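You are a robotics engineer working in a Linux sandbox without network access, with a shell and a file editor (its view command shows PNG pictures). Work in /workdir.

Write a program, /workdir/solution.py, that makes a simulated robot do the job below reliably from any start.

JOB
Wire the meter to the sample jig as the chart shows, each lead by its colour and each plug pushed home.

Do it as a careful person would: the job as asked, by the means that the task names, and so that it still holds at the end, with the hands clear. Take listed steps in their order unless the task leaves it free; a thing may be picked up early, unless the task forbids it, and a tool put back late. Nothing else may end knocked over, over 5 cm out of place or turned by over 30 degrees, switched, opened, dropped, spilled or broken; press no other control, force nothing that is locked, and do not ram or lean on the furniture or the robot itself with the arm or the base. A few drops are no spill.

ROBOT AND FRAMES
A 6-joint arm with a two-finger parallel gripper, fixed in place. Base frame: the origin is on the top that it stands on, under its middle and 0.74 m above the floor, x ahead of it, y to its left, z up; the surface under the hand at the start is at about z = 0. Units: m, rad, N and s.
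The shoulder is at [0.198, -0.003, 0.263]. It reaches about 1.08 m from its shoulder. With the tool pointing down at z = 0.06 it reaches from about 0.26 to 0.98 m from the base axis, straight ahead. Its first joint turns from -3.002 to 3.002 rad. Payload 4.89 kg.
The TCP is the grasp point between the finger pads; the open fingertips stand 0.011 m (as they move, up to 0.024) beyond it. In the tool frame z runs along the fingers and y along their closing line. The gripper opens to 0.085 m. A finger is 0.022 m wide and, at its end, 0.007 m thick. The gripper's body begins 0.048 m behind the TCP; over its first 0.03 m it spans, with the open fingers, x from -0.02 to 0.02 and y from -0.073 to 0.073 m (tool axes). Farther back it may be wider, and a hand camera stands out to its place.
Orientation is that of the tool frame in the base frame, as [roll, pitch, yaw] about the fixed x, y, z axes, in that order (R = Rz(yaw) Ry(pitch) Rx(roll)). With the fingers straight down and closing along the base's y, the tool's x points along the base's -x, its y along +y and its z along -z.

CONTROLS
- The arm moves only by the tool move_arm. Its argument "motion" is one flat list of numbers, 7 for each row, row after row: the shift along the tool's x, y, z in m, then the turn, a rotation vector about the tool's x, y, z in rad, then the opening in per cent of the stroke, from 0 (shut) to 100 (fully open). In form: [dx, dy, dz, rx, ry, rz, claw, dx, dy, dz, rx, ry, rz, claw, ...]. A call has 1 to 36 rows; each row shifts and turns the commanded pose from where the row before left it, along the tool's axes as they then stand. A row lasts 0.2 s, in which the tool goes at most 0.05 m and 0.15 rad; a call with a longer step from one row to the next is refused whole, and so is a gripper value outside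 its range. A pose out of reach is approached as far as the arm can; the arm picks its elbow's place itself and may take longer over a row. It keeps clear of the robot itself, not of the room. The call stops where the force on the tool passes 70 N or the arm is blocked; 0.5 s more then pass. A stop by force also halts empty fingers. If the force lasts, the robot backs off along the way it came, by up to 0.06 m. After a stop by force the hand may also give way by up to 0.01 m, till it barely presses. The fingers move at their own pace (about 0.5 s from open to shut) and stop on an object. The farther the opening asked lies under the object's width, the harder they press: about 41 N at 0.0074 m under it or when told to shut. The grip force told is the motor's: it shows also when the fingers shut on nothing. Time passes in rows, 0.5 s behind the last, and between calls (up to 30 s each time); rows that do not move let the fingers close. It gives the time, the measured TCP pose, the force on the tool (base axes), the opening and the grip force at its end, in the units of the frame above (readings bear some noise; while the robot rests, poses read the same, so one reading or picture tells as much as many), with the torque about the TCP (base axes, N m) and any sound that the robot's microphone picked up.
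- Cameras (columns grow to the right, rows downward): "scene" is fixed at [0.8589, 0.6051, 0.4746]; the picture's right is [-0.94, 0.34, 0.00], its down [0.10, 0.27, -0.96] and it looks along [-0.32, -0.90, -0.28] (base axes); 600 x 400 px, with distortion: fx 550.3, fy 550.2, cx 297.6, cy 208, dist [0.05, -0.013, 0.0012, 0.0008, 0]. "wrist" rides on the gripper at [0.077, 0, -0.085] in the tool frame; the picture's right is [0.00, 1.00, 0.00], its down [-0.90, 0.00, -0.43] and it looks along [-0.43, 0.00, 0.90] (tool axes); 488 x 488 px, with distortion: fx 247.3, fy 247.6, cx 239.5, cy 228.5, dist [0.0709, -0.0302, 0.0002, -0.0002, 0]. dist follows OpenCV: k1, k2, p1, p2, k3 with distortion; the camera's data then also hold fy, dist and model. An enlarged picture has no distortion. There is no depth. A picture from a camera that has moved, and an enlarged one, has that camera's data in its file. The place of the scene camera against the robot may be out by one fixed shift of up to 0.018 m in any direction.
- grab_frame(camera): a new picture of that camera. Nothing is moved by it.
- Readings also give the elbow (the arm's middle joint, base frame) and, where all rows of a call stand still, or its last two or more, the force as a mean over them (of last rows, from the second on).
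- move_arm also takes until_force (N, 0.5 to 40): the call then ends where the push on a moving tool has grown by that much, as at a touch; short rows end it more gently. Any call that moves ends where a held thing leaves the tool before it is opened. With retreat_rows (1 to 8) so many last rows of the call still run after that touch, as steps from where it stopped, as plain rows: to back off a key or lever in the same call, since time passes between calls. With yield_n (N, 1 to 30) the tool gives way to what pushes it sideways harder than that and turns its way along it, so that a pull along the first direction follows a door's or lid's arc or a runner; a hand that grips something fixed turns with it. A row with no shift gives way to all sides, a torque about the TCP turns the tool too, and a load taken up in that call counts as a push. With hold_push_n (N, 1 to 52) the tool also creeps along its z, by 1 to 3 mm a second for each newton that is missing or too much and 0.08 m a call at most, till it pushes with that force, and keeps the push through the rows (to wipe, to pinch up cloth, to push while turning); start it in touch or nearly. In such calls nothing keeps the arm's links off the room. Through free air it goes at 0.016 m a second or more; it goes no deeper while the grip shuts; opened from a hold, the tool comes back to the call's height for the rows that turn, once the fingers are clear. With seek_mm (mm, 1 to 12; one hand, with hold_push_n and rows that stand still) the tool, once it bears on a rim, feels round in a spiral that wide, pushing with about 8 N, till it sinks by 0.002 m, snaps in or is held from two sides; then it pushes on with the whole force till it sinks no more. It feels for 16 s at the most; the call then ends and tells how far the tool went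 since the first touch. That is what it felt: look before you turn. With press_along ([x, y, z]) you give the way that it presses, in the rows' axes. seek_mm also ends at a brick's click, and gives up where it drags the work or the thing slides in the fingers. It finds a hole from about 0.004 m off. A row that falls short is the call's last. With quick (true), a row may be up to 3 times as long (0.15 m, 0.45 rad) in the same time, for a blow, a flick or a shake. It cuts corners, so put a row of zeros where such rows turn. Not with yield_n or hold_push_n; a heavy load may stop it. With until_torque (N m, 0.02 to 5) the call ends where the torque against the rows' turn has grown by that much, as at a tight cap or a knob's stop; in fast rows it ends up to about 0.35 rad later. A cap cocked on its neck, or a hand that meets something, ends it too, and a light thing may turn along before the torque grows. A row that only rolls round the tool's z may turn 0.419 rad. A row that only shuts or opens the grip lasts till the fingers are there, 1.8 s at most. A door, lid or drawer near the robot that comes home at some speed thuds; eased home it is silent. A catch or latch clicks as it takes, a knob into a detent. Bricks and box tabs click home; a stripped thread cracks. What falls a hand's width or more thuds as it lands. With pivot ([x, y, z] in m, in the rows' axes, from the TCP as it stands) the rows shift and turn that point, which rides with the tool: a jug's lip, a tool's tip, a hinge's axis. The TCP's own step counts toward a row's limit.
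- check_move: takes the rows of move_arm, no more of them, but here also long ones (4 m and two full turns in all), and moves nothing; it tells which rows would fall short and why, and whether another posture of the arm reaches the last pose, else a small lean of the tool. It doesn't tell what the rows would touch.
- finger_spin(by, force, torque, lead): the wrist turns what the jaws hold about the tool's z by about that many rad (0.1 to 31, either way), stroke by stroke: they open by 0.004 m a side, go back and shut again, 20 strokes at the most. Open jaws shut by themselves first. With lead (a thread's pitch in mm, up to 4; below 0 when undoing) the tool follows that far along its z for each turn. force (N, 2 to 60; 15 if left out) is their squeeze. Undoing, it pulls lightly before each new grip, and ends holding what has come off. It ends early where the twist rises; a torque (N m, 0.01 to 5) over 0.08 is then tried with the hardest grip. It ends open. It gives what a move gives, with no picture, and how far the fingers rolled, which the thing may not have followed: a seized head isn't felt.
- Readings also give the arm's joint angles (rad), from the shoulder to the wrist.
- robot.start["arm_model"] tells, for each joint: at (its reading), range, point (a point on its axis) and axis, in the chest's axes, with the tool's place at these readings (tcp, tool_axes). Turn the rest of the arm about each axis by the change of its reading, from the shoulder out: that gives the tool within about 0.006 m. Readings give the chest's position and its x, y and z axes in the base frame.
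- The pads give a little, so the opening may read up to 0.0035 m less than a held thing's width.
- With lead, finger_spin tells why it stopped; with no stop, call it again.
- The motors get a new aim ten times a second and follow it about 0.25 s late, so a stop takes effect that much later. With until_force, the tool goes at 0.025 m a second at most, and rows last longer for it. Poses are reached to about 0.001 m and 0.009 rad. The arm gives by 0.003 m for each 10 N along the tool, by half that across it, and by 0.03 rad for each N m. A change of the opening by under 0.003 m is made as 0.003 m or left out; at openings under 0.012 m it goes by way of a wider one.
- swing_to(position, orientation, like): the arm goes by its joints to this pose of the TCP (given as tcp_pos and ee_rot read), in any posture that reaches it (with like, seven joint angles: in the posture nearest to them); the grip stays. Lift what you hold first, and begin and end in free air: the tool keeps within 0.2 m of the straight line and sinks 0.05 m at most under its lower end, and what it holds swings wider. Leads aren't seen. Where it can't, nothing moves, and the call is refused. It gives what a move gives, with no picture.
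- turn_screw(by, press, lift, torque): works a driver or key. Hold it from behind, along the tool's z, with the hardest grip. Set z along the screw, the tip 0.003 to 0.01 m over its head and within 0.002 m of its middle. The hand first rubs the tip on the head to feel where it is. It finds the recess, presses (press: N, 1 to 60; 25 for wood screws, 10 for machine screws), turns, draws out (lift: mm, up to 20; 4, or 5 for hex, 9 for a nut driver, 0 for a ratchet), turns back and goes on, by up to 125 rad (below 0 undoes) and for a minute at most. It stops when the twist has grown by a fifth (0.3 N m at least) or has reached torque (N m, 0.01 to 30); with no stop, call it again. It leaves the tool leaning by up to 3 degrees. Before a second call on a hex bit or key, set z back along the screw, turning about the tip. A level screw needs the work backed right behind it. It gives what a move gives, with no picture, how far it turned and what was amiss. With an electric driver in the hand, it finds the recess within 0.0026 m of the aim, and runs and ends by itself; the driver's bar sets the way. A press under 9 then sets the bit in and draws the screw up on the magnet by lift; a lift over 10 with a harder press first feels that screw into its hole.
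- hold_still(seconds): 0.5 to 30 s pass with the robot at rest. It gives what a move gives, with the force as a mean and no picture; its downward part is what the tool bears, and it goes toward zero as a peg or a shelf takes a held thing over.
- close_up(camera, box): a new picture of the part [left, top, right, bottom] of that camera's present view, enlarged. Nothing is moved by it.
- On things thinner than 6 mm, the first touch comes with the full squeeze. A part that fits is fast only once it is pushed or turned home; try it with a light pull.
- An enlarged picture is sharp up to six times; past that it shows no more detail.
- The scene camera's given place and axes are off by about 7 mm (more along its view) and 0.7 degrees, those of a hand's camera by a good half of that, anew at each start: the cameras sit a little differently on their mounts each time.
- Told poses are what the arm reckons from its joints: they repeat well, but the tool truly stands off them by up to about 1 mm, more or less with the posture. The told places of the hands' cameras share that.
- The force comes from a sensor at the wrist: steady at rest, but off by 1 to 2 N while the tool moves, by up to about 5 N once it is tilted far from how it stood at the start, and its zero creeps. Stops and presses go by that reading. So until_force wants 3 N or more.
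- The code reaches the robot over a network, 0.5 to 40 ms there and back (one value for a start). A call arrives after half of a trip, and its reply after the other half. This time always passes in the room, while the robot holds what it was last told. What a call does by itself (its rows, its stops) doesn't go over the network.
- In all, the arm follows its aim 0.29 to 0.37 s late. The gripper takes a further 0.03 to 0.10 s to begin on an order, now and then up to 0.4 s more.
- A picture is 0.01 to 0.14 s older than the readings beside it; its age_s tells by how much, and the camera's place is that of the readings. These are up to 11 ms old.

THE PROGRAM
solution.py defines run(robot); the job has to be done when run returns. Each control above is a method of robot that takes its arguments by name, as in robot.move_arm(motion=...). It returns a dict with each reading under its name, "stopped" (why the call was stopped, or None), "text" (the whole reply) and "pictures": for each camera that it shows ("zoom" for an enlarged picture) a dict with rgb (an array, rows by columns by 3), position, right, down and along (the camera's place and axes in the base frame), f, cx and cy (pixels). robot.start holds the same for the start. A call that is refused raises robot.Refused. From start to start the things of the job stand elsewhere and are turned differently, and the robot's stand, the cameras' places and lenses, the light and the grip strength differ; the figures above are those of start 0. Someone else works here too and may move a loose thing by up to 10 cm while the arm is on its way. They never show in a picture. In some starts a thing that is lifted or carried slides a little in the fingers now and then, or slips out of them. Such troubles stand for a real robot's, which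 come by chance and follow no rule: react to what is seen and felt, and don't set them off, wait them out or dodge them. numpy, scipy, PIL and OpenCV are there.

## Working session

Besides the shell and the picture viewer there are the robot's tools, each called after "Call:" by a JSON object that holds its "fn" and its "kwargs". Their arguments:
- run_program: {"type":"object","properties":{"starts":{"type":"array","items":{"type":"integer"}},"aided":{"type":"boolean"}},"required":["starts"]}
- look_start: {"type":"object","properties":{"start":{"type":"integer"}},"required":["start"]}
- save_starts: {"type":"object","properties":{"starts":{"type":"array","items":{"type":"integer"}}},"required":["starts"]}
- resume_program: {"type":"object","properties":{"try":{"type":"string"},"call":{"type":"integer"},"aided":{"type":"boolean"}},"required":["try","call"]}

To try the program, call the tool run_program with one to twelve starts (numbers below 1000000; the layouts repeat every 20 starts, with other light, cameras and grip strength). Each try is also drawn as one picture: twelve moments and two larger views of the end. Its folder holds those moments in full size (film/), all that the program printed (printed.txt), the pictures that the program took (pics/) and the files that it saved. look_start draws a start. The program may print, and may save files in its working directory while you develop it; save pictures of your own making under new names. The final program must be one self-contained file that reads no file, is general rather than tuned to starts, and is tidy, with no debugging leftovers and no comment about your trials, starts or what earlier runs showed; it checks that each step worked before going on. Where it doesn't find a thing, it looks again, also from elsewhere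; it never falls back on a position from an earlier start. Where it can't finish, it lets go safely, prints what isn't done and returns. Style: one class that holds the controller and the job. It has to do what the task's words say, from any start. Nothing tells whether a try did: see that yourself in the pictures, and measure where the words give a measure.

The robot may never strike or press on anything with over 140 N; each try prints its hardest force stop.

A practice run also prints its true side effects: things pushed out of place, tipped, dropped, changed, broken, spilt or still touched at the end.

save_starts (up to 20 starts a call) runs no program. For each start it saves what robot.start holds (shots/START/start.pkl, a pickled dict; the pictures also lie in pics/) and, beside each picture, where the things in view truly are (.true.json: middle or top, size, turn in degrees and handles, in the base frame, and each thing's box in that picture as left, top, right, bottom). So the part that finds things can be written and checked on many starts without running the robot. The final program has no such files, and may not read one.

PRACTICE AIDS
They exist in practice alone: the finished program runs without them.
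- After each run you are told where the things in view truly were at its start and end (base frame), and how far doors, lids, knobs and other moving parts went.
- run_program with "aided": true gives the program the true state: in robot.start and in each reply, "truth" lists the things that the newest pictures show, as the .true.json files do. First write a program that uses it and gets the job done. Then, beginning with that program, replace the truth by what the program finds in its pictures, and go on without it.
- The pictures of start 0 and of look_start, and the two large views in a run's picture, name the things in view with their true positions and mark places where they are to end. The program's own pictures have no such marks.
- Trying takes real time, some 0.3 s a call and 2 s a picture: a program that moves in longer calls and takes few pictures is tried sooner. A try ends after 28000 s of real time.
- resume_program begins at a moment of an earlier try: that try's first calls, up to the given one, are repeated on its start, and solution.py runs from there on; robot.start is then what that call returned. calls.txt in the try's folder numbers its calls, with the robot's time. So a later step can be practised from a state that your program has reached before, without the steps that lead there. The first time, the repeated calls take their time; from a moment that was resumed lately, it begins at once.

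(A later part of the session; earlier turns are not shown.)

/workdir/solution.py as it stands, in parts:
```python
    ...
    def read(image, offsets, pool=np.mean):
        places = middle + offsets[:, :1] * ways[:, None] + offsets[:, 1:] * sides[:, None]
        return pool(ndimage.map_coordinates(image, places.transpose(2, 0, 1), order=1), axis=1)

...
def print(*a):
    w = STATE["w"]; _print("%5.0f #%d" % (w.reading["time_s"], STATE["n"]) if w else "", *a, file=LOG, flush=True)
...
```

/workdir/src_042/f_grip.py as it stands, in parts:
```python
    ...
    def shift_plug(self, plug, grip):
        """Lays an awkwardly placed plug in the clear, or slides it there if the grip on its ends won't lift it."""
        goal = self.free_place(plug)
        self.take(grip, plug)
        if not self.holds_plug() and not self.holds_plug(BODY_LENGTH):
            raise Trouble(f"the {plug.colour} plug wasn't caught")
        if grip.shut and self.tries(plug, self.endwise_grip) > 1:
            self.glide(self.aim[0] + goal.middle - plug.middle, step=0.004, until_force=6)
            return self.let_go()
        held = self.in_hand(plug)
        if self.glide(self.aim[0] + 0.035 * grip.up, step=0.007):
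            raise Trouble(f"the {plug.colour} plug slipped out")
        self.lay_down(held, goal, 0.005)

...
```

View /tmp/m.jpg

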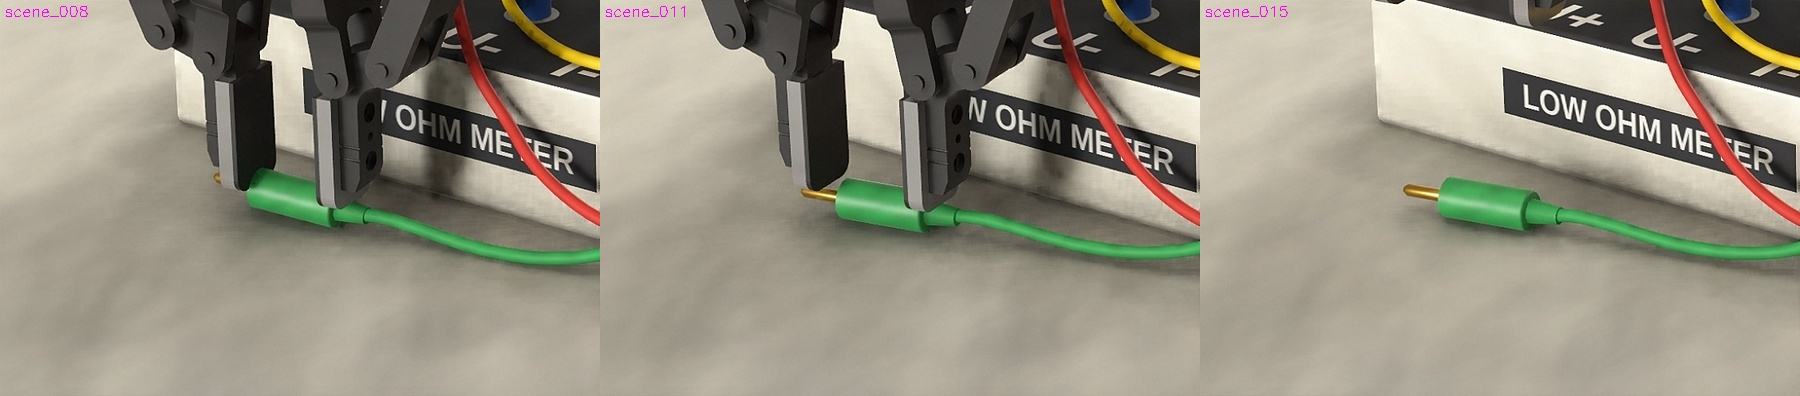

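```bash
cd /workdir && sed -i 's/goal.middle - plug.middle, step=0.004, until_force=6)/goal.middle - plug.middle, step=0.004, until_force=12)/' src/f_grip.py && ./build.sh final && python - <<'E'
import ast,re,collections
s=open('solution.py').read(); t=ast.parse(s)
names=collections.Counter(re.findall(r'[A-Za-z_]\w*',s))
defs=[n.name for n in ast.walk(t) if isinstance(n,(ast.FunctionDef,ast.ClassDef))]+[x.id for n in t.body if isinstance(n,ast.Assign) for x in n.targets if isinstance(x,ast.Name)]
print('unused',[d for d in defs if names[d]<2]); print('long',[i+1 for i,l in enumerate(s.split('\n')) if len(l)>120])
print('classes',[n.name for n in t.body if isinstance(n,ast.ClassDef)]); print([l.strip() for l in s.split('\n') if '#' in l and '-----' not in l]); print(re.findall(r'print\(.*',s)); print('open(' in s, 'truth' in s)
E
python -m pyflakes solution.py 2>&1 | head; sed -n 60,170p src/a_head.py; cat src/b_table.py
```

```text
1591 solution.py
unused ['run', '__init__']
long []
classes ['Plug', 'Trouble', 'Wiring']
['# The two instruments: each has a row of five ringed sockets on a level panel.', 'CASE_FRONT = 0.045  # from the row of sockets', '# The hand, in tool axes.', 'SIGHT = unit([-0.17, 0.0, 1.0])  # a line of sight that passes clear of the fingers', "LOOKOUT = np.array([0.22, -np.inf, 0.42])  # from here on the hand is over the chart and clear of the robot's body", '# A plug: a brass pin, a round body and a short sleeve from which the cord leaves.', 'SLEEVE_OPENING = 0.0092  # fingers this far apart pass the sleeve but not the body', "GRIP_DEPTH = 0.0235  # how far behind the body's face the fingers' lower corners take it", 'SHOULDER_HEIGHT = 0.031  # of a plug that is home, above the panel', 'LEAST_DEPTH = 0.005  # a pin that has gone this far is in its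 socket', 'LOOK_HEIGHT = 0.05  # a pin this high over a socket leaves its ring in view', "LEAD_SPAN = 0.43  # a loose plug farther than this from the other's socket gets drawn along", "# A lead's hue and how far it may be out, in degrees, and its least saturation.", '# The chart: a table whose rows each join a meter label to a jig label by a coloured stripe.', "ROW_SIZE = np.array([300, 60])  # a stripe's length and a row's height, in a straightened picture", "LABEL_OFFSET = 0.031  # of the panels' labels, in front of their sockets", 'least = dict.fromkeys(COLOURS, 0.5) | {"black": 0.9}  # shadows look half black']
['print(f"Setback: {trouble}.")', 'print(f"Stopped: {trouble}.")', 'print(f"Not fully wired: {\', \'.join(undone)}." if undone else "All five leads are wired as the chart shows.")']
False False
python3.13: No module named pyflakes
    """The turn about a unit axis that takes a to b."""
    return np.arctan2(dot(np.cross(a, b), axis), dot(a, b) - dot(a, axis) * dot(b, axis))


def attitude(yaw, tilt):
    """Tool axes with the camera's side toward yaw and the fingers swung that way by tilt."""
    yaw, tilt = np.broadcast_arrays(np.asarray(yaw, float), np.asarray(tilt, float))
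    ahead, sin, cos = level(yaw), np.sin(tilt)[..., None], np.cos(tilt)[..., None]
    x, z = cos * ahead + sin * UP, sin * ahead - cos * UP
    return np.stack([x, np.cross(z, x), z], -1)


def project(picture, points):
    """Pixel places of points given in the base frame."""
    local = (np.asarray(points, float) - picture["position"]) @ camera_axes(picture).T
    depth = np.maximum(local[..., 2], 1e-6)
    x, y = local[..., 0] / depth, local[..., 1] / depth
    k1, k2, p1, p2, k3 = picture.get("dist", np.zeros(5))
    r2 = np.minimum(x * x + y * y, 2.3)
    gain = 1 + r2 * (k1 + r2 * (k2 + r2 * k3))
    x, y = (x * gain + 2 * p1 * x * y + p2 * (r2 + 2 * x * x),
            y * gain + 2 * p2 * x * y + p1 * (r2 + 2 * y * y))
    return np.stack([picture["cx"] + picture["f"] * x,
                     picture["cy"] + picture.get("fy", picture["f"]) * y], -1)


def camera_axes(picture):
    return np.array([picture["right"], picture["down"], picture["along"]])


def remounted(picture, tool_axes, error):
    """The picture with its camera shifted and turned on the hand by error (six numbers)."""
    turn = Rotation.from_rotvec(tool_axes @ error[3:]).as_matrix()
    right, down, along = camera_axes(picture) @ turn.T
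    return dict(picture, position=picture["position"] + tool_axes @ error[:3],
                right=right, down=down, along=along)


def read_pixels(image, pixels):
    """Values of an image on a two-dimensional array of pixel places; zero outside it."""
    pixels = np.clip(pixels, -1e4, 1e4).astype(np.float32)
    return cv2.remap(image, pixels[..., 0], pixels[..., 1], cv2.INTER_LINEAR)


def in_view(picture, points, margin=0):
    pixels = project(picture, points)
    size = np.array(picture["rgb"].shape[1::-1])
    return np.all((pixels >= margin) & (pixels <= size - 1 - margin), axis=-1)


def plane_grid(origin, first, second, first_span, second_span, step):
    """Points of a plane, laid out as an image: rows along first, columns along second."""
    rows, columns = (np.arange(*span, step) for span in (first_span, second_span))
    return origin + rows[:, None, None] * first + columns[None, :, None] * second


def find_rings(picture, centre, reach, height):
    """Places of the socket rings that a picture shows round a centre."""
    span = (-reach, reach)
    grid = plane_grid(np.array([centre[0], centre[1], height]), *np.eye(3)[:2], span, span, 0.001)
    grey = read_pixels(picture["rgb"], project(picture, grid)).min(axis=2).astype(np.float32)
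    radius = np.hypot(*np.mgrid[-16:17, -16:17]) * 0.001
    ring = ((radius < RING_RADIUS) - 0.6 * (radius < 0.0033)).astype(np.float32)
    match = cv2.matchTemplate(grey, cv2.GaussianBlur(ring, (0, 0), 1.2), cv2.TM_CCOEFF_NORMED)
    match = np.pad(match, 16)
    return grid[(match == ndimage.maximum_filter(match, 15)) & (match > 0.85)]


def fit_ring(picture, centre):
    """The exact middle of the ring near centre, at that height; None if it isn't clearly seen."""
    centre = np.array(centre, float)
    grey = picture["rgb"].astype(np.float32).min(axis=2)
    spokes = level(np.linspace(0, 2 * np.pi, 72, endpoint=False))
    radii = np.arange(0.005, 0.014, 0.0001)
    design = np.c_[spokes[:, :2], np.ones(len(spokes))]
    for _ in range(4):
        points = centre + spokes[:, None] * radii[:, None]
        profile = read_pixels(grey, project(picture, points))
        bright, dark = np.percentile(profile[:, :10], 60), np.median(profile[:, -10:])
        if bright < 1.5 * dark + 10:
            return None
        share = np.clip(2 * (profile - dark) / (bright - dark) - 0.5, 0, 1)
        edge = radii[0] + share.sum(axis=1) * 0.0001
        weight = in_view(picture, points).all(axis=1) * (np.abs(edge - RING_RADIUS) < 0.0035) * 1.0
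        usable = weight.copy()
        for _ in range(6):
            fit = np.linalg.lstsq(design * weight[:, None], edge * weight, rcond=None)[0]
            miss = edge - design @ fit
            weight = usable / (1 + (miss / 0.0002) ** 2)
        centre[:2] += fit[:2]
    good = np.mean(usable * (np.abs(miss) < 0.0003)) > 0.7 and abs(fit[2] - RING_RADIUS) < 0.0008
    return centre if good else None


def find_rows(rings):
    """Full rows of five evenly spaced sockets among the rings."""
    rows = []
    for i, first in enumerate(rings):
        for last in rings[:i]:
            if abs(norm(last - first) - 4 * PITCH) < 0.4 * PITCH:
                row = np.linspace(first, last, 5)
                if norm(row[:, None] - rings).min(axis=1).max() < 0.004:
                    rows.append(row)
    return rows



# The chart: a table whose rows each join a meter label to a jig label by a coloured stripe.
ROW_SIZE = np.array([300, 60])  # a stripe's length and a row's height, in a straightened picture
LABEL_WIDTH = 146
LABEL_OFFSET = 0.031  # of the panels' labels, in front of their sockets


def find_stripes(share):
    """The left and right ends of the longest straight, roughly level stripes in a colour's share."""
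    stripes = []
    for contour in cv2.findContours((share > 0.5).astype(np.uint8), cv2.RETR_EXTERNAL, cv2.CHAIN_APPROX_NONE)[0]:
        if len(contour) > 60:
            way_x, way_y, *middle = cv2.fitLine(contour, cv2.DIST_L2, 0, 0.01, 0.01).ravel()
            way = np.array([way_x, way_y]) * np.sign(way_x)
            along, across = ((contour[:, 0] - middle) @ vector for vector in (way, way[::-1] * [1, -1]))
            if way[0] > 0.7 and np.ptp(across) < 0.1 * np.ptp(along):
                stripes.append(middle + np.outer(np.percentile(along, [1, 99]), way))
    return sorted(stripes, key=lambda ends: -norm(ends[1] - ends[0]))[:4]


def find_table(shares):
    """The colours of the chart's rows, and the mapping from its straightened table to the picture."""
    best = 0.06, None, None
    for stripes in product(*(find_stripes(shares[colour]) for colour in COLOURS[:4])):
        order = np.argsort([ends[:, 1].mean() for ends in stripes])
        ends = np.vstack([stripes[k] for k in order])
        for black in range(5):
            corners = ROW_SIZE * [(side, row) for row in range(5) if row != black for side in (0.0, 1.0)]
            mapping = cv2.findHomography(corners, ends)[0]
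            if mapping is None:
                continue
            misfit = norm(table_pixels(np.linalg.inv(mapping), ends) - corners).mean() / ROW_SIZE[1]
            line = table_pixels(mapping, ROW_SIZE * np.linspace([0.1, black], [0.9, black], 20))
            darkness = read_pixels(shares["black"], line[None])
            if misfit < best[0] and np.percentile(darkness, 15) > 0.4:
                colours = [COLOURS[k] for k in order]
                best = misfit, colours[:black] + ["black"] + colours[black:], mapping
    return best[1:]


def table_pixels(mapping, points):
    return cv2.perspectiveTransform(np.reshape(points, (1, -1, 2)).astype(float), mapping).reshape(np.shape(points))


def lettering(cell):
    """The pale lettering on a dark label, cut out and scaled so that two can be multiplied to compare them."""
    grey = cell.min(axis=2).astype(np.float32)
    ink = grey > np.percentile(grey, [30, 98]).mean()
    pieces = ndimage.label(ink)[0]
    ink &= ~np.isin(pieces, np.r_[pieces[0], pieces[-1], pieces[:, 0], pieces[:, -1]])
    if not ink.any():
        return np.zeros(32 * 32)
    left, top, width, height = cv2.boundingRect(ink.astype(np.uint8))
    glyphs = cv2.resize(grey[top:top + height, left:left + width], (32, 32), interpolation=cv2.INTER_AREA)
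    glyphs = cv2.GaussianBlur(glyphs, (0, 0), 1.2).ravel()
    return unit(glyphs - glyphs.mean())


def chart_labels(picture, mapping):
    """The lettering of the chart's labels: the meter's column, then the jig's."""
    cell = np.mgrid[3:LABEL_WIDTH - 3, -38:13].T
    return np.array([[lettering(read_pixels(picture["rgb"], table_pixels(mapping, cell + [left, row * ROW_SIZE[1]])))
                      for row in range(5)] for left in (-LABEL_WIDTH, ROW_SIZE[0])])


def pair_labels(rows, sockets):
    """For each of the chart's rows, the socket with the same label; None if that isn't clear."""
    likeness = rows @ sockets.T
    pairs = linear_sum_assignment(-likeness)
    rivals = np.maximum(likeness.max(axis=1), likeness.max(axis=0)[pairs[1]])
    sure = (likeness[pairs] > 0.75) & (likeness[pairs] >= rivals)
    return pairs[1].tolist() if sure.sum() >= 4 else None
```

```bash
cd /workdir && cp solution.py final_045.py && cp -r src src_045 && md5sum solution.py
```

```text
0686b4bd3ff294be8582b288080286f4  solution.py
```

Call:
{"fn": "run_program", "kwargs": {"starts": [240,241,242,244,247,250,251,253,255,256,258,259]}}

```text
start 240: the program ran to its end; ended at 1077 s after 687 calls; force stops 0; side effects: none; picture: runs/045_start240/film.png
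truly, at the start (base frame, m): red lead middle [0.548, -0.596, 0.003]; red plug middle [0.549, -0.864, 0.007], turned -9.0 degrees; red plug middle [0.546, -0.328, 0.007], turned -135.0 degrees; yellow lead middle [0.572, -0.501, 0.003]; yellow plug middle [0.573, -0.769, 0.006], turned 0.0 degrees; yellow plug middle [0.571, -0.233, 0.006], turned -179.0 degrees; blue lead middle [0.436, -0.404, 0.003]; blue plug middle [0.48, -0.659, 0.006], turned -7.0 degrees; blue plug middle [0.4, -0.144, 0.006], turned -172.0 degrees; black lead middle [0.454, -0.494, 0.004]; black plug middle [0.446, -0.759, 0.006], turned 180.0 degrees; black plug middle [0.461, -0.229, 0.006], turned 6.0 degrees; green lead middle [0.391, -0.533, 0.003]; green plug middle [0.401, -0.801, 0.007], turned -174.0 degrees; green plug middle [0.382, -0.265, 0.007], turned -3.0 degrees
truly, at the end (base frame, m): red lead middle [0.308, -0.571, 0.096]; red plug middle [0.33, -0.74, 0.062], turned -173.0 degrees; red plug middle [0.33, -0.44, 0.062], turned -64.0 degrees; yellow lead middle [0.354, -0.55, 0.081]; yellow plug middle [0.33, -0.695, 0.062], turned -145.0 degrees; yellow plug middle [0.33, -0.395, 0.062], turned 10.0 degrees; blue lead middle [0.266, -0.478, 0.106]; blue plug middle [0.33, -0.65, 0.062], turned -164.0 degrees; blue plug middle [0.33, -0.305, 0.062], turned 1.0 degrees; black lead middle [0.267, -0.426, 0.101]; black plug middle [0.33, -0.605, 0.062], turned -171.0 degrees; black plug middle [0.33, -0.26, 0.062], turned -41.0 degrees; green lead middle [0.356, -0.505, 0.07]; green plug middle [0.33, -0.56, 0.062], turned -177.0 degrees; green plug middle [0.33, -0.35, 0.062], turned -90.0 degrees
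All five leads are wired as the chart shows.

start 241: the program ran to its end; ended at 933 s after 611 calls; force stops 0; side effects: none; picture: runs/045_start241/film.png
truly, at the start (base frame, m): red lead middle [0.607, -0.458, 0.003]; red plug middle [0.596, -0.726, 0.007], turned -11.0 degrees; red plug middle [0.619, -0.19, 0.007], turned -118.0 degrees; yellow lead middle [0.433, -0.557, 0.003]; yellow plug middle [0.431, -0.825, 0.006], turned -1.0 degrees; yellow plug middle [0.434, -0.289, 0.006], turned 179.0 degrees; blue lead middle [0.537, -0.452, 0.003]; blue plug middle [0.541, -0.72, 0.006], turned 0.0 degrees; blue plug middle [0.533, -0.184, 0.006], turned -179.0 degrees; black lead middle [0.444, -0.354, 0.003]; black plug middle [0.471, -0.621, 0.007], turned -164.0 degrees; black plug middle [0.415, -0.088, 0.007], turned -171.0 degrees; green lead middle [0.479, -0.457, 0.003]; green plug middle [0.498, -0.724, 0.007], turned -172.0 degrees; green plug middle [0.458, -0.19, 0.007], turned -116.0 degrees
truly, at the end (base frame, m): red lead middle [0.349, -0.566, 0.097]; red plug middle [0.38, -0.69, 0.062], turned -132.0 degrees; red plug middle [0.38, -0.39, 0.062], turned -1.0 degrees; yellow lead middle [0.409, -0.495, 0.069]; yellow plug middle [0.38, -0.645, 0.062], turned 178.0 degrees; yellow plug middle [0.38, -0.345, 0.062], turned -9.0 degrees; blue lead middle [0.367, -0.414, 0.086]; blue plug middle [0.38, -0.6, 0.062], turned 180.0 degrees; blue plug middle [0.38, -0.255, 0.062], turned -62.0 degrees; black lead middle [0.333, -0.393, 0.147]; black plug middle [0.38, -0.555, 0.062], turned -122.0 degrees; black plug middle [0.38, -0.21, 0.062], turned 2.0 degrees; green lead middle [0.391, -0.448, 0.08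]; green plug middle [0.38, -0.51, 0.062], turned -135.0 degrees; green plug middle [0.38, -0.3, 0.062], turned 10.0 degrees
All five leads are wired as the chart shows.

start 242: the program ran to its end; ended at 1200 s after 762 calls; force stops 0; side effects: none; picture: runs/045_start242/film.png
truly, at the start (base frame, m): red lead middle [0.574, -0.362, 0.003]; red plug middle [0.613, -0.612, 0.006], turned 166.0 degrees; red plug middle [0.522, -0.109, 0.006], turned -1.0 degrees; yellow lead middle [0.567, -0.462, 0.004]; yellow plug middle [0.568, -0.727, 0.006], turned -180.0 degrees; yellow plug middle [0.572, -0.199, 0.006], turned 12.0 degrees; blue lead middle [0.624, -0.506, 0.002]; blue plug middle [0.587, -0.761, 0.006], turned -173.0 degrees; blue plug middle [0.612, -0.272, 0.006], turned 41.0 degrees; black lead middle [0.464, -0.549, 0.003]; black plug middle [0.434, -0.815, 0.007], turned -24.0 degrees; black plug middle [0.494, -0.283, 0.007], turned 178.0 degrees; green lead middle [0.442, -0.401, 0.003]; green plug middle [0.479, -0.664, 0.007], turned -164.0 degrees; green plug middle [0.428, -0.134, 0.006], turned 2.0 degrees; wiring chart middle [0.084, -0.481, 0.133], turned 83.0 degrees
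truly, at the end (base frame, m): red lead middle [0.402, -0.529, 0.059]; red plug middle [0.38, -0.69, 0.062], turned 127.0 degrees; red plug middle [0.38, -0.39, 0.062], turned -1.0 degrees; yellow lead middle [0.361, -0.516, 0.088]; yellow plug middle [0.38, -0.645, 0.062], turned -114.0 degrees; yellow plug middle [0.38, -0.345, 0.062], turned -16.0 degrees; blue lead middle [0.317, -0.428, 0.092]; blue plug middle [0.38, -0.6, 0.062], turned 174.0 degrees; blue plug middle [0.38, -0.255, 0.062], turned -10.0 degrees; black lead middle [0.393, -0.408, 0.085]; black plug middle [0.38, -0.555, 0.062], turned -178.0 degrees; black plug middle [0.38, -0.21, 0.062], turned -62.0 degrees; green lead middle [0.365, -0.398, 0.102]; green plug middle [0.379, -0.51, 0.062], turned -108.0 degrees; green plug middle [0.38, -0.3, 0.062], turned -63.0 degrees
Setback: the black plug wasn't caught.
All five leads are wired as the chart shows.

start 244: the program ran to its end; ended at 1069 s after 689 calls; force stops 0; side effects: none; picture: runs/045_start244/film.png
truly, at the start (base frame, m): red lead middle [0.559, -0.532, 0.003]; red plug middle [0.542, -0.799, 0.007], turned -12.0 degrees; red plug middle [0.575, -0.264, 0.007], turned -119.0 degrees; yellow lead middle [0.396, -0.395, 0.026]; yellow plug middle [0.434, -0.637, 0.006], turned 31.0 degrees; yellow plug middle [0.435, -0.143, 0.006], turned -2.0 degrees; blue lead middle [0.404, -0.549, 0.004]; blue plug middle [0.373, -0.81, 0.006], turned -7.0 degrees; blue plug middle [0.52, -0.321, 0.007], turned 132.0 degrees; black lead middle [0.456, -0.472, 0.004]; black plug middle [0.457, -0.738, 0.006], turned 5.0 degrees; black plug middle [0.465, -0.205, 0.006], turned 179.0 degrees; green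 lead middle [0.443, -0.585, 0.003]; green plug middle [0.487, -0.849, 0.007], turned -163.0 degrees; green plug middle [0.395, -0.322, 0.007], turned -170.0 degrees
truly, at the end (base frame, m): red lead middle [0.293, -0.618, 0.095]; red plug middle [0.33, -0.74, 0.062], turned -125.0 degrees; red plug middle [0.33, -0.44, 0.062], turned 0.0 degrees; yellow lead middle [0.325, -0.503, 0.075]; yellow plug middle [0.33, -0.695, 0.062], turned -57.0 degrees; yellow plug middle [0.33, -0.395, 0.062], turned -10.0 degrees; blue lead middle [0.316, -0.487, 0.093]; blue plug middle [0.33, -0.65, 0.062], turned 170.0 degrees; blue plug middle [0.33, -0.305, 0.062], turned 40.0 degrees; black lead middle [0.327, -0.443, 0.106]; black plug middle [0.33, -0.605, 0.062], turned -135.0 degrees; black plug middle [0.33, -0.26, 0.062], turned 7.0 degrees; green lead middle [0.353, -0.51, 0.073]; green plug middle [0.33, -0.56, 0.062], turned -174.0 degrees; green plug middle [0.33, -0.35, 0.062], turned -62.0 degrees
All five leads are wired as the chart shows.

start 247: the program ran to its end; ended at 1149 s after 735 calls; force stops 0; side effects: none; picture: runs/045_start247/film.png
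truly, at the start (base frame, m): red lead middle [0.51, -0.405, 0.003]; red plug middle [0.511, -0.673, 0.007], turned -8.0 degrees; red plug middle [0.51, -0.137, 0.007], turned -115.0 degrees; yellow lead middle [0.456, -0.452, 0.003]; yellow plug middle [0.457, -0.72, 0.006], turned 0.0 degrees; yellow plug middle [0.453, -0.184, 0.006], turned -179.0 degrees; blue lead middle [0.34, -0.343, 0.003]; blue plug middle [0.335, -0.611, 0.006], turned -2.0 degrees; blue plug middle [0.344, -0.075, 0.006], turned 180.0 degrees; black lead middle [0.39, -0.469, 0.003]; black plug middle [0.395, -0.737, 0.007], turned -172.0 degrees; black plug middle [0.384, -0.201, 0.007], turned -176.0 degrees; green lead middle [0.372, -0.554, 0.003]; green plug middle [0.39, -0.821, 0.007], turned -173.0 degrees; green plug middle [0.353, -0.286, 0.007], turned -35.0 degrees; wiring chart middle [-0.031, -0.478, 0.133], turned 96.0 degrees
truly, at the end (base frame, m): red lead middle [0.208, -0.546, 0.095]; red plug middle [0.28, -0.69, 0.062], turned -154.0 degrees; red plug middle [0.28, -0.39, 0.062], turned -1.0 degrees; yellow lead middle [0.205, -0.504, 0.092]; yellow plug middle [0.28, -0.645, 0.062], turned -135.0 degrees; yellow plug middle [0.28, -0.345, 0.062], turned -1.0 degrees; blue lead middle [0.281, -0.401, 0.098]; blue plug middle [0.28, -0.6, 0.062], turned 112.0 degrees; blue plug middle [0.28, -0.255, 0.062], turned 1.0 degrees; black lead middle [0.258, -0.402, 0.119]; black plug middle [0.28, -0.555, 0.062], turned -123.0 degrees; black plug middle [0.28, -0.21, 0.062], turned 2.0 degrees; green lead middle [0.302, -0.461, 0.073]; green plug middle [0.28, -0.51, 0.062], turned -174.0 degrees; green plug middle [0.28, -0.3, 0.062], turned -60.0 degrees
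All five leads are wired as the chart shows.

start 250: the program ran to its end; ended at 1054 s after 663 calls; force stops 0; side effects: none; picture: runs/045_start250/film.png
truly, at the start (base frame, m): red lead middle [0.517, -0.57, 0.003]; red plug middle [0.418, -0.807, 0.006], turned 146.0 degrees; red plug middle [0.511, -0.309, 0.006], turned 12.0 degrees; yellow lead middle [0.452, -0.535, 0.004]; yellow plug middle [0.463, -0.793, 0.007], turned -10.0 degrees; yellow plug middle [0.455, -0.276, 0.006], turned 168.0 degrees; blue lead middle [0.483, -0.458, 0.003]; blue plug middle [0.495, -0.723, 0.01], turned -171.0 degrees; blue plug middle [0.518, -0.193, 0.006], turned -12.0 degrees; black lead middle [0.357, -0.378, 0.003]; black plug middle [0.376, -0.642, 0.007], turned -167.0 degrees; black plug middle [0.321, -0.122, 0.007], turned 27.0 degrees; green lead middle [0.374, -0.461, 0.003]; green plug middle [0.372, -0.729, 0.007], turned -176.0 degrees; green plug middle [0.376, -0.193, 0.007], turned -9.0 degrees; wiring chart middle [-0.077, -0.543, 0.133], turned 68.0 degrees
truly, at the end (base frame, m): red lead middle [0.315, -0.545, 0.062]; red plug middle [0.28, -0.69, 0.062], turned -131.0 degrees; red plug middle [0.28, -0.39, 0.062], turned -3.0 degrees; yellow lead middle [0.311, -0.509, 0.056]; yellow plug middle [0.28, -0.645, 0.062], turned 175.0 degrees; yellow plug middle [0.28, -0.345, 0.062], turned -45.0 degrees; blue lead middle [0.281, -0.429, 0.097]; blue plug middle [0.28, -0.6, 0.062], turned 165.0 degrees; blue plug middle [0.28, -0.255, 0.062], turned 9.0 degrees; black lead middle [0.218, -0.39, 0.107]; black plug middle [0.28, -0.555, 0.062], turned -134.0 degrees; black plug middle [0.28, -0.21, 0.062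], turned -2.0 degrees; green lead middle [0.293, -0.411, 0.056]; green plug middle [0.28, -0.51, 0.062], turned 180.0 degrees; green plug middle [0.28, -0.3, 0.062], turned 105.0 degrees
All five leads are wired as the chart shows.

start 251: the program ran to its end; ended at 1072 s after 676 calls; force stops 0; side effects: none; picture: runs/045_start251/film.png
truly, at the start (base frame, m): red lead middle [0.502, -0.448, 0.003]; red plug middle [0.491, -0.715, 0.007], turned -25.0 degrees; red plug middle [0.513, -0.18, 0.007], turned -68.0 degrees; yellow lead middle [0.514, -0.6, 0.003]; yellow plug middle [0.503, -0.868, 0.006], turned -3.0 degrees; yellow plug middle [0.525, -0.332, 0.006], turned 178.0 degrees; blue lead middle [0.455, -0.522, 0.003]; blue plug middle [0.475, -0.789, 0.006], turned 4.0 degrees; blue plug middle [0.435, -0.255, 0.006], turned -175.0 degrees; black lead middle [0.388, -0.495, 0.003]; black plug middle [0.39, -0.763, 0.007], turned -173.0 degrees; black plug middle [0.385, -0.227, 0.007], turned -176.0 degrees; green lead middle [0.346, -0.572, 0.003]; green plug middle [0.353, -0.84, 0.007], turned -175.0 degrees; green plug middle [0.338, -0.304, 0.007], turned -34.0 degrees
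truly, at the end (base frame, m): red lead middle [0.31, -0.591, 0.055]; red plug middle [0.28, -0.74, 0.062], turned 143.0 degrees; red plug middle [0.28, -0.44, 0.062], turned 2.0 degrees; yellow lead middle [0.304, -0.522, 0.072]; yellow plug middle [0.28, -0.695, 0.062], turned 170.0 degrees; yellow plug middle [0.28, -0.395, 0.062], turned -34.0 degrees; blue lead middle [0.231, -0.469, 0.093]; blue plug middle [0.28, -0.65, 0.062], turned 171.0 degrees; blue plug middle [0.28, -0.305, 0.062], turned -12.0 degrees; black lead middle [0.301, -0.431, 0.062]; black plug middle [0.28, -0.605, 0.062], turned 178.0 degrees; black plug middle [0.28, -0.26, 0.062], turned -2.0 degrees; green lead middle [0.299, -0.515, 0.089]; green plug middle [0.28, -0.56, 0.062], turned -178.0 degrees; green plug middle [0.28, -0.35, 0.062], turned -51.0 degrees
Setback: the arm was stopped on its way.
All five leads are wired as the chart shows.

start 253: the program ran to its end; ended at 1035 s after 683 calls; force stops 0; side effects: none; picture: runs/045_start253/film.png
truly, at the start (base frame, m): red lead middle [0.518, -0.498, 0.003]; red plug middle [0.523, -0.766, 0.007], turned -7.0 degrees; red plug middle [0.513, -0.23, 0.007], turned -114.0 degrees; yellow lead middle [0.485, -0.412, 0.003]; yellow plug middle [0.492, -0.68, 0.006], turned 1.0 degrees; yellow plug middle [0.477, -0.144, 0.006], turned -178.0 degrees; blue lead middle [0.435, -0.413, 0.003]; blue plug middle [0.433, -0.681, 0.006], turned -1.0 degrees; blue plug middle [0.435, -0.145, 0.006], turned -180.0 degrees; black lead middle [0.374, -0.506, 0.003]; black plug middle [0.363, -0.774, 0.007], turned -176.0 degrees; black plug middle [0.386, -0.239, 0.007], turned -180.0 degrees; green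 lead middle [0.35, -0.431, 0.003]; green plug middle [0.331, -0.699, 0.007], turned 179.0 degrees; green plug middle [0.367, -0.164, 0.007], turned -43.0 degrees; wiring chart middle [0.013, -0.493, 0.133], turned 95.0 degrees
truly, at the end (base frame, m): red lead middle [0.282, -0.474, 0.092]; red plug middle [0.28, -0.64, 0.062], turned 178.0 degrees; red plug middle [0.28, -0.34, 0.062], turned -57.0 degrees; yellow lead middle [0.272, -0.473, 0.085]; yellow plug middle [0.28, -0.595, 0.062], turned -140.0 degrees; yellow plug middle [0.28, -0.295, 0.062], turned 8.0 degrees; blue lead middle [0.218, -0.368, 0.108]; blue plug middle [0.28, -0.55, 0.062], turned 171.0 degrees; blue plug middle [0.28, -0.205, 0.062], turned -51.0 degrees; black lead middle [0.229, -0.35, 0.095]; black plug middle [0.28, -0.505, 0.062], turned 179.0 degrees; black plug middle [0.28, -0.16, 0.062], turned 136.0 degrees; green lead middle [0.289, -0.397, 0.082]; green plug middle [0.28, -0.46, 0.062], turned -120.0 degrees; green plug middle [0.28, -0.25, 0.062], turned 7.0 degrees
All five leads are wired as the chart shows.

start 255: the program ran to its end; ended at 986 s after 633 calls; force stops 0; side effects: none; picture: runs/045_start255/film.png
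truly, at the start (base frame, m): red lead middle [0.576, -0.354, 0.003]; red plug middle [0.588, -0.622, 0.007], turned -6.0 degrees; red plug middle [0.564, -0.086, 0.007], turned -113.0 degrees; yellow lead middle [0.555, -0.435, 0.003]; yellow plug middle [0.555, -0.703, 0.006], turned -1.0 degrees; yellow plug middle [0.555, -0.167, 0.006], turned -179.0 degrees; blue lead middle [0.521, -0.45, 0.003]; blue plug middle [0.521, -0.718, 0.006], turned -1.0 degrees; blue plug middle [0.521, -0.182, 0.006], turned -179.0 degrees; black lead middle [0.488, -0.435, 0.003]; black plug middle [0.488, -0.703, 0.007], turned -174.0 degrees; black plug middle [0.488, -0.167, 0.007], turned -177.0 degrees; green lead middle [0.456, -0.477, 0.003]; green plug middle [0.453, -0.745, 0.007], turned -177.0 degrees; green plug middle [0.458, -0.209, 0.007], turned -36.0 degrees; wiring chart middle [0.079, -0.448, 0.133], turned 79.0 degrees
truly, at the end (base frame, m): red lead middle [0.409, -0.539, 0.054]; red plug middle [0.38, -0.69, 0.062], turned 120.0 degrees; red plug middle [0.38, -0.39, 0.062], turned 0.0 degrees; yellow lead middle [0.308, -0.505, 0.129]; yellow plug middle [0.38, -0.645, 0.062], turned -156.0 degrees; yellow plug middle [0.38, -0.345, 0.062], turned 8.0 degrees; blue lead middle [0.4, -0.421, 0.083]; blue plug middle [0.38, -0.6, 0.062], turned 169.0 degrees; blue plug middle [0.38, -0.255, 0.062], turned -54.0 degrees; black lead middle [0.375, -0.374, 0.081]; black plug middle [0.38, -0.555, 0.062], turned -180.0 degrees; black plug middle [0.38, -0.21, 0.062], turned -45.0 degrees; green lead middle [0.401, -0.462, 0.084]; green plug middle [0.38, -0.51, 0.062], turned 173.0 degrees; green plug middle [0.38, -0.3, 0.062], turned -84.0 degrees
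All five leads are wired as the chart shows.

start 256: the program ran to its end; ended at 1010 s after 658 calls; force stops 0; side effects: none; picture: runs/045_start256/film.png
truly, at the start (base frame, m): red lead middle [0.613, -0.476, 0.003]; red plug middle [0.605, -0.744, 0.007], turned -10.0 degrees; red plug middle [0.62, -0.208, 0.007], turned -117.0 degrees; yellow lead middle [0.511, -0.342, 0.004]; yellow plug middle [0.555, -0.605, 0.006], turned 6.0 degrees; yellow plug middle [0.477, -0.078, 0.006], turned -172.0 degrees; blue lead middle [0.433, -0.358, 0.003]; blue plug middle [0.432, -0.626, 0.006], turned -1.0 degrees; blue plug middle [0.433, -0.09, 0.006], turned -179.0 degrees; black lead middle [0.517, -0.422, 0.003]; black plug middle [0.507, -0.68, 0.007], turned -171.0 degrees; black plug middle [0.532, -0.171, 0.007], turned 20.0 degrees; green lead middle [0.468, -0.556, 0.003]; green plug middle [0.489, -0.823, 0.007], turned -172.0 degrees; green plug middle [0.447, -0.289, 0.007], turned -4.0 degrees
truly, at the end (base frame, m): red lead middle [0.368, -0.558, 0.097]; red plug middle [0.38, -0.69, 0.062], turned -124.0 degrees; red plug middle [0.38, -0.39, 0.062], turned 2.0 degrees; yellow lead middle [0.37, -0.46, 0.073]; yellow plug middle [0.38, -0.645, 0.062], turned -23.0 degrees; yellow plug middle [0.38, -0.345, 0.062], turned 7.0 degrees; blue lead middle [0.386, -0.401, 0.097]; blue plug middle [0.38, -0.6, 0.062], turned 107.0 degrees; blue plug middle [0.38, -0.255, 0.062], turned 1.0 degrees; black lead middle [0.373, -0.377, 0.099]; black plug middle [0.38, -0.555, 0.062], turned -175.0 degrees; black plug middle [0.38, -0.21, 0.062], turned -45.0 degrees; green lead middle [0.4, -0.459, 0.075]; green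 plug middle [0.38, -0.51, 0.062], turned -171.0 degrees; green plug middle [0.38, -0.3, 0.062], turned -63.0 degrees
All five leads are wired as the chart shows.

start 258: the program ran to its end; ended at 1125 s after 740 calls; force stops 0; side effects: none; picture: runs/045_start258/film.png
truly, at the start (base frame, m): red lead middle [0.502, -0.58, 0.003]; red plug middle [0.454, -0.841, 0.006], turned 2.0 degrees; red plug middle [0.523, -0.316, 0.006], turned -174.0 degrees; yellow lead middle [0.553, -0.473, 0.003]; yellow plug middle [0.56, -0.741, 0.006], turned 1.0 degrees; yellow plug middle [0.545, -0.205, 0.006], turned -176.0 degrees; blue lead middle [0.487, -0.498, 0.004]; blue plug middle [0.516, -0.762, 0.006], turned -171.0 degrees; blue plug middle [0.487, -0.232, 0.006], turned 2.0 degrees; black lead middle [0.406, -0.414, 0.004]; black plug middle [0.424, -0.68, 0.006], turned -3.0 degrees; black plug middle [0.391, -0.148, 0.006], turned -175.0 degrees; green lead middle [0.419, -0.538, 0.003]; green plug middle [0.392, -0.796, 0.007], turned -170.0 degrees; green plug middle [0.418, -0.284, 0.006], turned 22.0 degrees; wiring chart middle [0.006, -0.468, 0.133], turned 81.0 degrees
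truly, at the end (base frame, m): red lead middle [0.326, -0.606, 0.093]; red plug middle [0.33, -0.74, 0.062], turned -97.0 degrees; red plug middle [0.33, -0.44, 0.062], turned 0.0 degrees; yellow lead middle [0.288, -0.568, 0.09]; yellow plug middle [0.33, -0.695, 0.062], turned -157.0 degrees; yellow plug middle [0.33, -0.395, 0.062], turned 9.0 degrees; blue lead middle [0.325, -0.469, 0.096]; blue plug middle [0.33, -0.65, 0.062], turned -175.0 degrees; blue plug middle [0.33, -0.305, 0.062], turned -63.0 degrees; black lead middle [0.305, -0.445, 0.098]; black plug middle [0.33, -0.605, 0.062], turned -136.0 degrees; black plug middle [0.33, -0.26, 0.062], turned 11.0 degrees; green lead middle [0.348, -0.486, 0.079]; green plug middle [0.33, -0.56, 0.062], turned -113.0 degrees; green plug middle [0.33, -0.35, 0.062], turned 0.0 degrees
All five leads are wired as the chart shows.

start 259: the program ran to its end; ended at 1124 s after 725 calls; force stops 0; side effects: none; picture: runs/045_start259/film.png
truly, at the start (base frame, m): red lead middle [0.718, 0.082, 0.003]; red plug middle [0.913, -0.102, 0.007], turned 39.0 degrees; red plug middle [0.522, 0.265, 0.007], turned -69.0 degrees; yellow lead middle [0.776, -0.044, 0.003]; yellow plug middle [0.975, -0.223, 0.006], turned 48.0 degrees; yellow plug middle [0.576, 0.135, 0.006], turned -131.0 degrees; blue lead middle [0.703, -0.013, 0.003]; blue plug middle [0.892, -0.203, 0.006], turned 45.0 degrees; blue plug middle [0.513, 0.176, 0.006], turned -134.0 degrees; black lead middle [0.694, -0.071, 0.003]; black plug middle [0.882, -0.262, 0.007], turned -129.0 degrees; black plug middle [0.505, 0.119, 0.007], turned -132.0 degrees; green lead middle [0.595, -0.05, 0.003]; green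 plug middle [0.782, -0.242, 0.007], turned -135.0 degrees; green plug middle [0.407, 0.141, 0.007], turned 39.0 degrees
truly, at the end (base frame, m): red lead middle [0.605, -0.239, 0.125]; red plug middle [0.757, -0.29, 0.062], turned -112.0 degrees; red plug middle [0.544, -0.078, 0.062], turned 44.0 degrees; yellow lead middle [0.606, -0.124, 0.084]; yellow plug middle [0.725, -0.258, 0.062], turned -140.0 degrees; yellow plug middle [0.513, -0.046, 0.062], turned 0.0 degrees; blue lead middle [0.557, -0.099, 0.089]; blue plug middle [0.693, -0.226, 0.062], turned -138.0 degrees; blue plug middle [0.449, 0.018, 0.062], turned -14.0 degrees; black lead middle [0.53, -0.088, 0.089]; black plug middle [0.661, -0.194, 0.062], turned -131.0 degrees; black plug middle [0.417, 0.05, 0.062], turned 94.0 degrees; green lead middle [0.548, -0.129, 0.085]; green plug middle [0.629, -0.163, 0.062], turned -132.0 degrees; green plug middle [0.481, -0.014, 0.062], turned 31.0 degrees
All five leads are wired as the chart shows.
```

View /workdir/runs/045_start251/film.png

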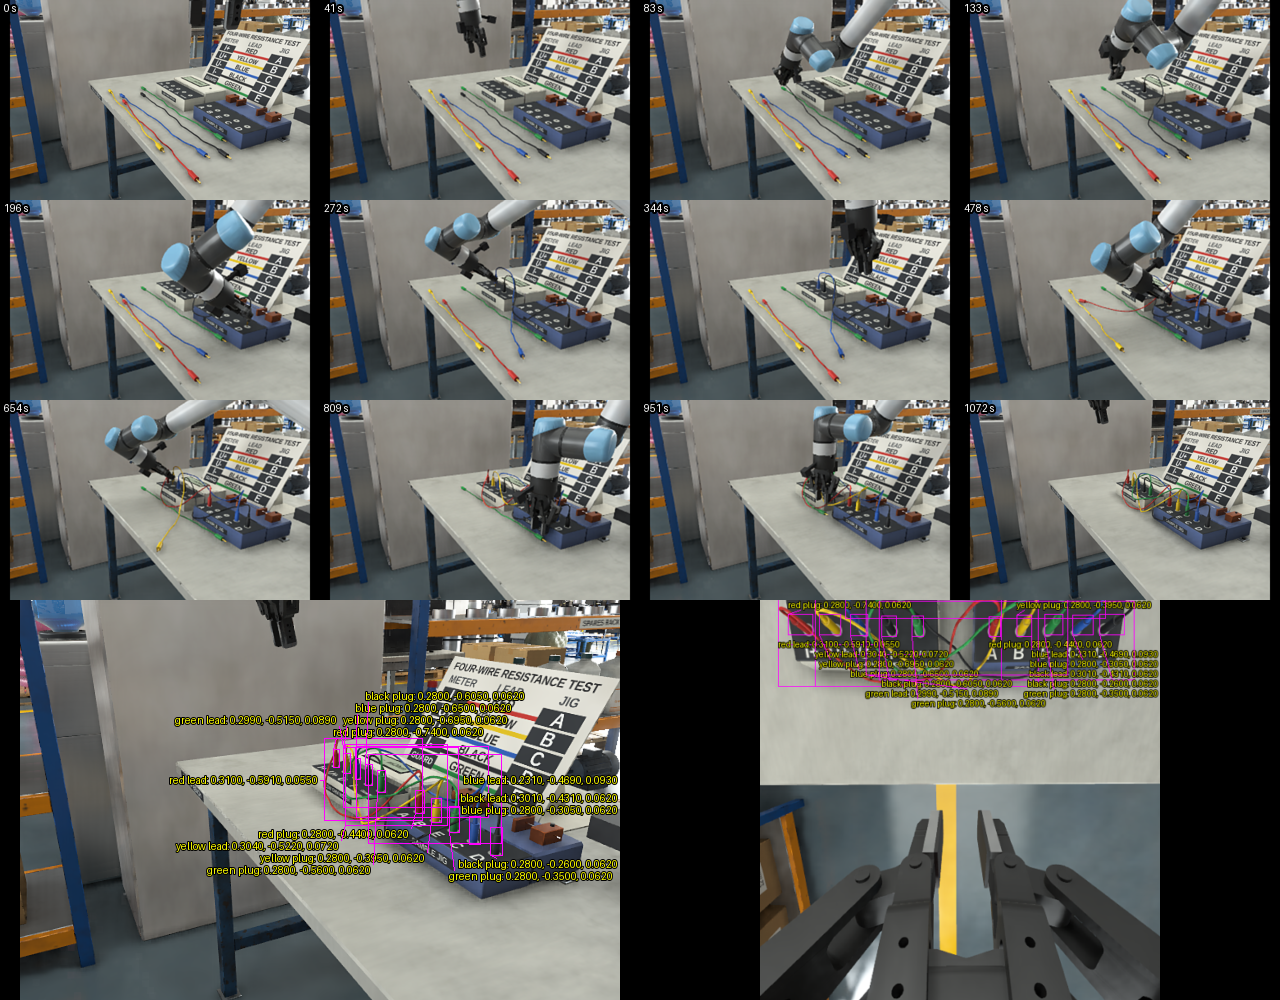

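```bash
cd /workdir && ls runs/045_start251 | head; awk 'NF>4' runs/045_start251/calls.txt | head; python - <<'E'
for n in ('045_start251','045_start242'):
    L=[l.split() for l in open('/workdir/runs/%s/calls.txt'%n)]
    s=''.join({'move_arm':'m','close_up':'c','grab_frame':'g'}.get(l[3],'?') if len(l)>3 else '?' for l in L)
    print(n); print('\n'.join('%4d %s %s'%(i+1,L[i][1],s[i:i+100]) for i in range(0,len(s),100)))
E
```

```text
calls.txt
film
film.png
pics
printed.txt
solution.py
045_start251
   1 1.8 mmmmgmmgmmgmmgmmgmmgmmgmmgmmcmmcmmgcmmcmmcmmcmmcmmcmmcmmcmmmmmmcmmcmmmmmmmmmmmmmmmmmmmmmmmcmmcmmcmmc
 101 151.0 mmcmmcmmcmmmmmmcmmcmmmmmmmmmmmmmmmmmmmmmmmmmmmmmcmmcmmcmmcmmcmmcmmcmmmmmmcmmccmmmmmmmmmmcmmmmmmmmmmm
 201 308.8 mmmmmmmmmmcmmcmmcmmcmmcmmcmmcmmmmmmcmmccmmmmmmmmmmcmmmmmmmmmmmmmmmmmmmmmcmmcmmcmmcmmcmmcmmcmmmmmmcmm
 301 462.1 ccmmmmmmmmmmmmmmmmmmmmmmmmcmmcmmcmmcmmcmmcmmcmmmmmmcmmccmmmmmmmmmmcmmmmmmmmmmmmmmmmmmmmmcmmcmmcmmcmm
 401 622.6 cmmcmmmmmmcmmccmmmmmmmmmmcmmmmmmmmmmmmmmmmmmmmmcmmcmmcmmcmmcmmcmmcmmmmmmcmmccmmmmmmmmmmmmmmmmmmmmmmm
 501 785.2 mcmmcmmcmmcmmcmmcmmmmmmmmmmmmmmmcmmcmmcmmcmmcmmcmmcmmmmmmcmmccmmmmmmmmmmmmmmmmmmmmmmmmcmmcmmcmmcmmcm
 601 952.4 mcmmmmmmmmmmmmmmcmmcmmcmmcmmcmmcmmcmmmmmmcmmccmmmmmmmmmmmmmmmmmmmmmmmmcmmcmm
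045_start242
   1 1.5 mmmmgmmgmmgmmgmmgmmgmmgmmgmmcmmcmmgcmmcmmcmmcmmcmmcmmcmmmmmmmmmmmmmmmcmmcmmcmmcmmcmmcmmmmmmcmmccmmmm
 101 143.7 mmmmmmcmmmmmmmmmmmmmmmmmmmmmcmmcmmcmmcmmcmmcmmmmmmmmmmmmmmmcmmcmmcmmcmmcmmcmmcmmmmmmcmmccmmmmmmmmmmc
 201 305.8 mmmmmmmmmmmmmmmmmmmmmcmmcmmcmmcmmcmmcmmcmmmmmmcmmccmmmmmmmmmmmmmmmmmmmmmmmmcmmcmmcmmcmmcmmcmmcmmmmmm
 301 462.3 cmmccmmmmmmmmmmmmmmmmmmmmmmmmcmmcmmcmmcmmcmmcmmcmmmmmmcmmccmmmmmmmmmmcmmmmmmmmmmmmmmmmmmmmmcmmcmmcmm
 401 619.8 cmmcmmcmmcmmmmmmcmmccmmmmmmmmmmmmmmmmmmmmmmmmcmmcmmcmmcmmcmmcmmcmmmmmmcmmcmmmmmmmmmmmmmmmmmmmmmmmcmm
 501 785.5 cmmcmmcmmcmmcmmmmmmmmmmmmmcmmcmmcmmcmmcmmcmmmmmmmmmmmmmmmcmmcmmcmmcmmcmmcmmmmmmmmmmmmmmmcmmcmmcmmcmm
 601 943.5 cmmcmmcmmmmmmcmmcmmmmmmmmmmmmmmmmmmmmmmmcmmcmmcmmcmmcmmcmmcmmmmmmcmmccmmmmmmmmmmmmmmmmmmmmmmmmcmmcmm
 701 1106.7 cmmcmmcmmcmmcmmmmmmcmmccmmmmmmmmmmcmmmmmmmmmmmmmmmmmmmmmcmmcmm
```

```bash
cd /workdir && python - <<'E'
L=[l.split() for l in open('/workdir/runs/045_start251/calls.txt')]
for a,b in ((514,536),(598,620)):
    print(' '.join('%s:%s%.1f'%(L[i][0],L[i][3][0],float(L[i][1])-float(L[i-1][1])) for i in range(a,b)))
L=[l.split() for l in open('/workdir/runs/045_start242/calls.txt')]
for a,b in ((510,530),(540,560),(570,592)):
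    print(' '.join('%s:%s%.1f'%(L[i][0],L[i][3][0],float(L[i][1])-float(L[i-1][1])) for i in range(a,b)))
E
ls runs/045_start251/pics | grep png | tr '\n' ' ' | cut -c1-2200 | tail -c 700
```

```text
515:m6.3 516:m0.9 517:c0.0 518:m1.3 519:m2.7 520:m1.3 521:m1.9 522:m1.5 523:m2.3 524:m1.3 525:m1.7 526:m5.9 527:m2.5 528:m1.1 529:m3.9 530:m1.1 531:m2.5 532:m0.9 533:c0.1 534:m2.6 535:m1.0 536:c0.0
599:c0.0 600:m6.3 601:m0.9 602:c0.0 603:m1.5 604:m2.7 605:m1.1 606:m1.7 607:m1.3 608:m0.9 609:m1.7 610:m5.9 611:m2.5 612:m1.1 613:m4.0 614:m1.0 615:m3.0 616:m0.9 617:c0.0 618:m2.5 619:m0.9 620:c0.0
511:m3.6 512:m0.9 513:c0.1 514:m1.3 515:m2.5 516:m0.9 517:m2.0 518:m1.0 519:m1.8 520:m2.8 521:m2.5 522:m1.1 523:m3.9 524:m1.1 525:m2.9 526:m0.8 527:c0.1 528:m2.4 529:m0.9 530:c0.0
541:m0.9 542:c0.0 543:m1.3 544:m2.5 545:m1.8 546:m1.9 547:m1.3 548:m2.2 549:m1.5 550:m1.7 551:m5.9 552:m2.5 553:m1.1 554:m4.2 555:m1.0 556:m3.0 557:m0.8 558:c0.0 559:m2.5 560:m0.9
571:m4.2 572:m0.9 573:c0.0 574:m1.3 575:m2.7 576:m1.1 577:m1.9 578:m1.3 579:m2.3 580:m1.0 581:m1.7 582:m3.5 583:m2.5 584:m1.1 585:m3.9 586:m1.1 587:m2.9 588:m0.8 589:c0.0 590:m2.5 591:m0.9 592:c0.0
_zoom.png 436_zoom.png 439_zoom.png 442_zoom.png 446_zoom.png 449_zoom.png 456_zoom.png 459_zoom.png 460_zoom.png 472_zoom.png 495_zoom.png 498_zoom.png 501_zoom.png 504_zoom.png 507_zoom.png 510_zoom.png 513_zoom.png 521_zoom.png 524_zoom.png 525_zoom.png 551_zoom.png 554_zoom.png 557_zoom.png 560_zoom.png 563_zoom.png 566_zoom.png 583_zoom.png 586_zoom.png 589_zoom.png 592_zoom.png 596_zoom.png 599_zoom.png 602_zoom.png 609_zoom.png 612_zoom.png 613_zoom.png 639_zoom.png 642_zoom.png 645_zoom.png 648_zoom.png 651_zoom.png 655_zoom.png 670_zoom.png 673_zoom.png 676_zoom.png 679_zoom.png 682_zoom.png 685_zoom.png 689_zoom.png 696_zoom.png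 699_zoom.png 700_zoom.png 726_zoom.png 729_zoom.png 
```

```bash
cd /workdir && cat > solution.py <<'E'
def run(robot):
    print(robot.start["text"][:500])
E
```

```text
(no output)
```

Call:
{"fn": "resume_program", "kwargs": {"try": "045_start251", "call": 607}}

```text
start 251: the program ran to its end; ended at 961 s after 0 calls; force stops 0; side effects: none; picture: runs/046_start251/film.png
truly, at the start (base frame, m): red lead middle [0.502, -0.448, 0.003]; red plug middle [0.491, -0.715, 0.007], turned -25.0 degrees; red plug middle [0.513, -0.18, 0.007], turned -68.0 degrees; yellow lead middle [0.514, -0.6, 0.003]; yellow plug middle [0.503, -0.868, 0.006], turned -3.0 degrees; yellow plug middle [0.525, -0.332, 0.006], turned 178.0 degrees; blue lead middle [0.455, -0.522, 0.003]; blue plug middle [0.475, -0.789, 0.006], turned 4.0 degrees; blue plug middle [0.435, -0.255, 0.006], turned -175.0 degrees; black lead middle [0.388, -0.495, 0.003]; black plug middle [0.39, -0.763, 0.007], turned -173.0 degrees; black plug middle [0.385, -0.227, 0.007], turned -176.0 degrees; green lead middle [0.346, -0.572, 0.003]; green plug middle [0.353, -0.84, 0.007], turned -175.0 degrees; green plug middle [0.338, -0.304, 0.007], turned -34.0 degrees
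truly, at the end (base frame, m): red lead middle [0.31, -0.591, 0.055]; red plug middle [0.28, -0.44, 0.062], turned 2.0 degrees; yellow lead middle [0.305, -0.522, 0.072]; yellow plug middle [0.28, -0.395, 0.062], turned -34.0 degrees; blue lead middle [0.231, -0.469, 0.093]; blue plug middle [0.28, -0.305, 0.062], turned -12.0 degrees; black lead middle [0.299, -0.434, 0.062]; black plug middle [0.28, -0.605, 0.062], turned 178.0 degrees; black plug middle [0.28, -0.26, 0.062], turned -3.0 degrees; green lead middle [0.289, -0.639, 0.082]; green plug middle [0.28, -0.56, 0.062], turned -179.0 degrees; green plug middle [0.375, -0.518, 0.007], turned -3.0 degrees; wiring chart middle [0.014, -0.555, 0.133], turned 89.0 degrees
time_s: 960.7
tcp_pos: [0.3933, -0.5043, 0.0601]
ee_rot: [-3.135, 0.002, 0.001]
wrist_force: [-0.9, 0.1, 0.3]
moment: [0.0, -0.15, 0.03]
gripper_width: 0.0275
finger_force: 0.1
joint angles: [-1.211, 0.618, 0.0, 1.848, 2.459, 1.569, 1.929]
elbow: [0.153, -0.2279, 0.609]
joints allow a turn about the tool's z of: [1.047, -4.887]
chest position: [0.0001, 0.0, 0.263]
chest axes: [[1.0, 0.0, 0.0], [0.0, 1.0, 0.0], [0.0, 0.0, 1.0]]
stopped in row 4: the held thing left the tool; the commanded pose is
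```

```bash
cd /workdir && cp final_045.py solution.py && md5sum solution.py
```

```text
0686b4bd3ff294be8582b288080286f4  solution.py
```

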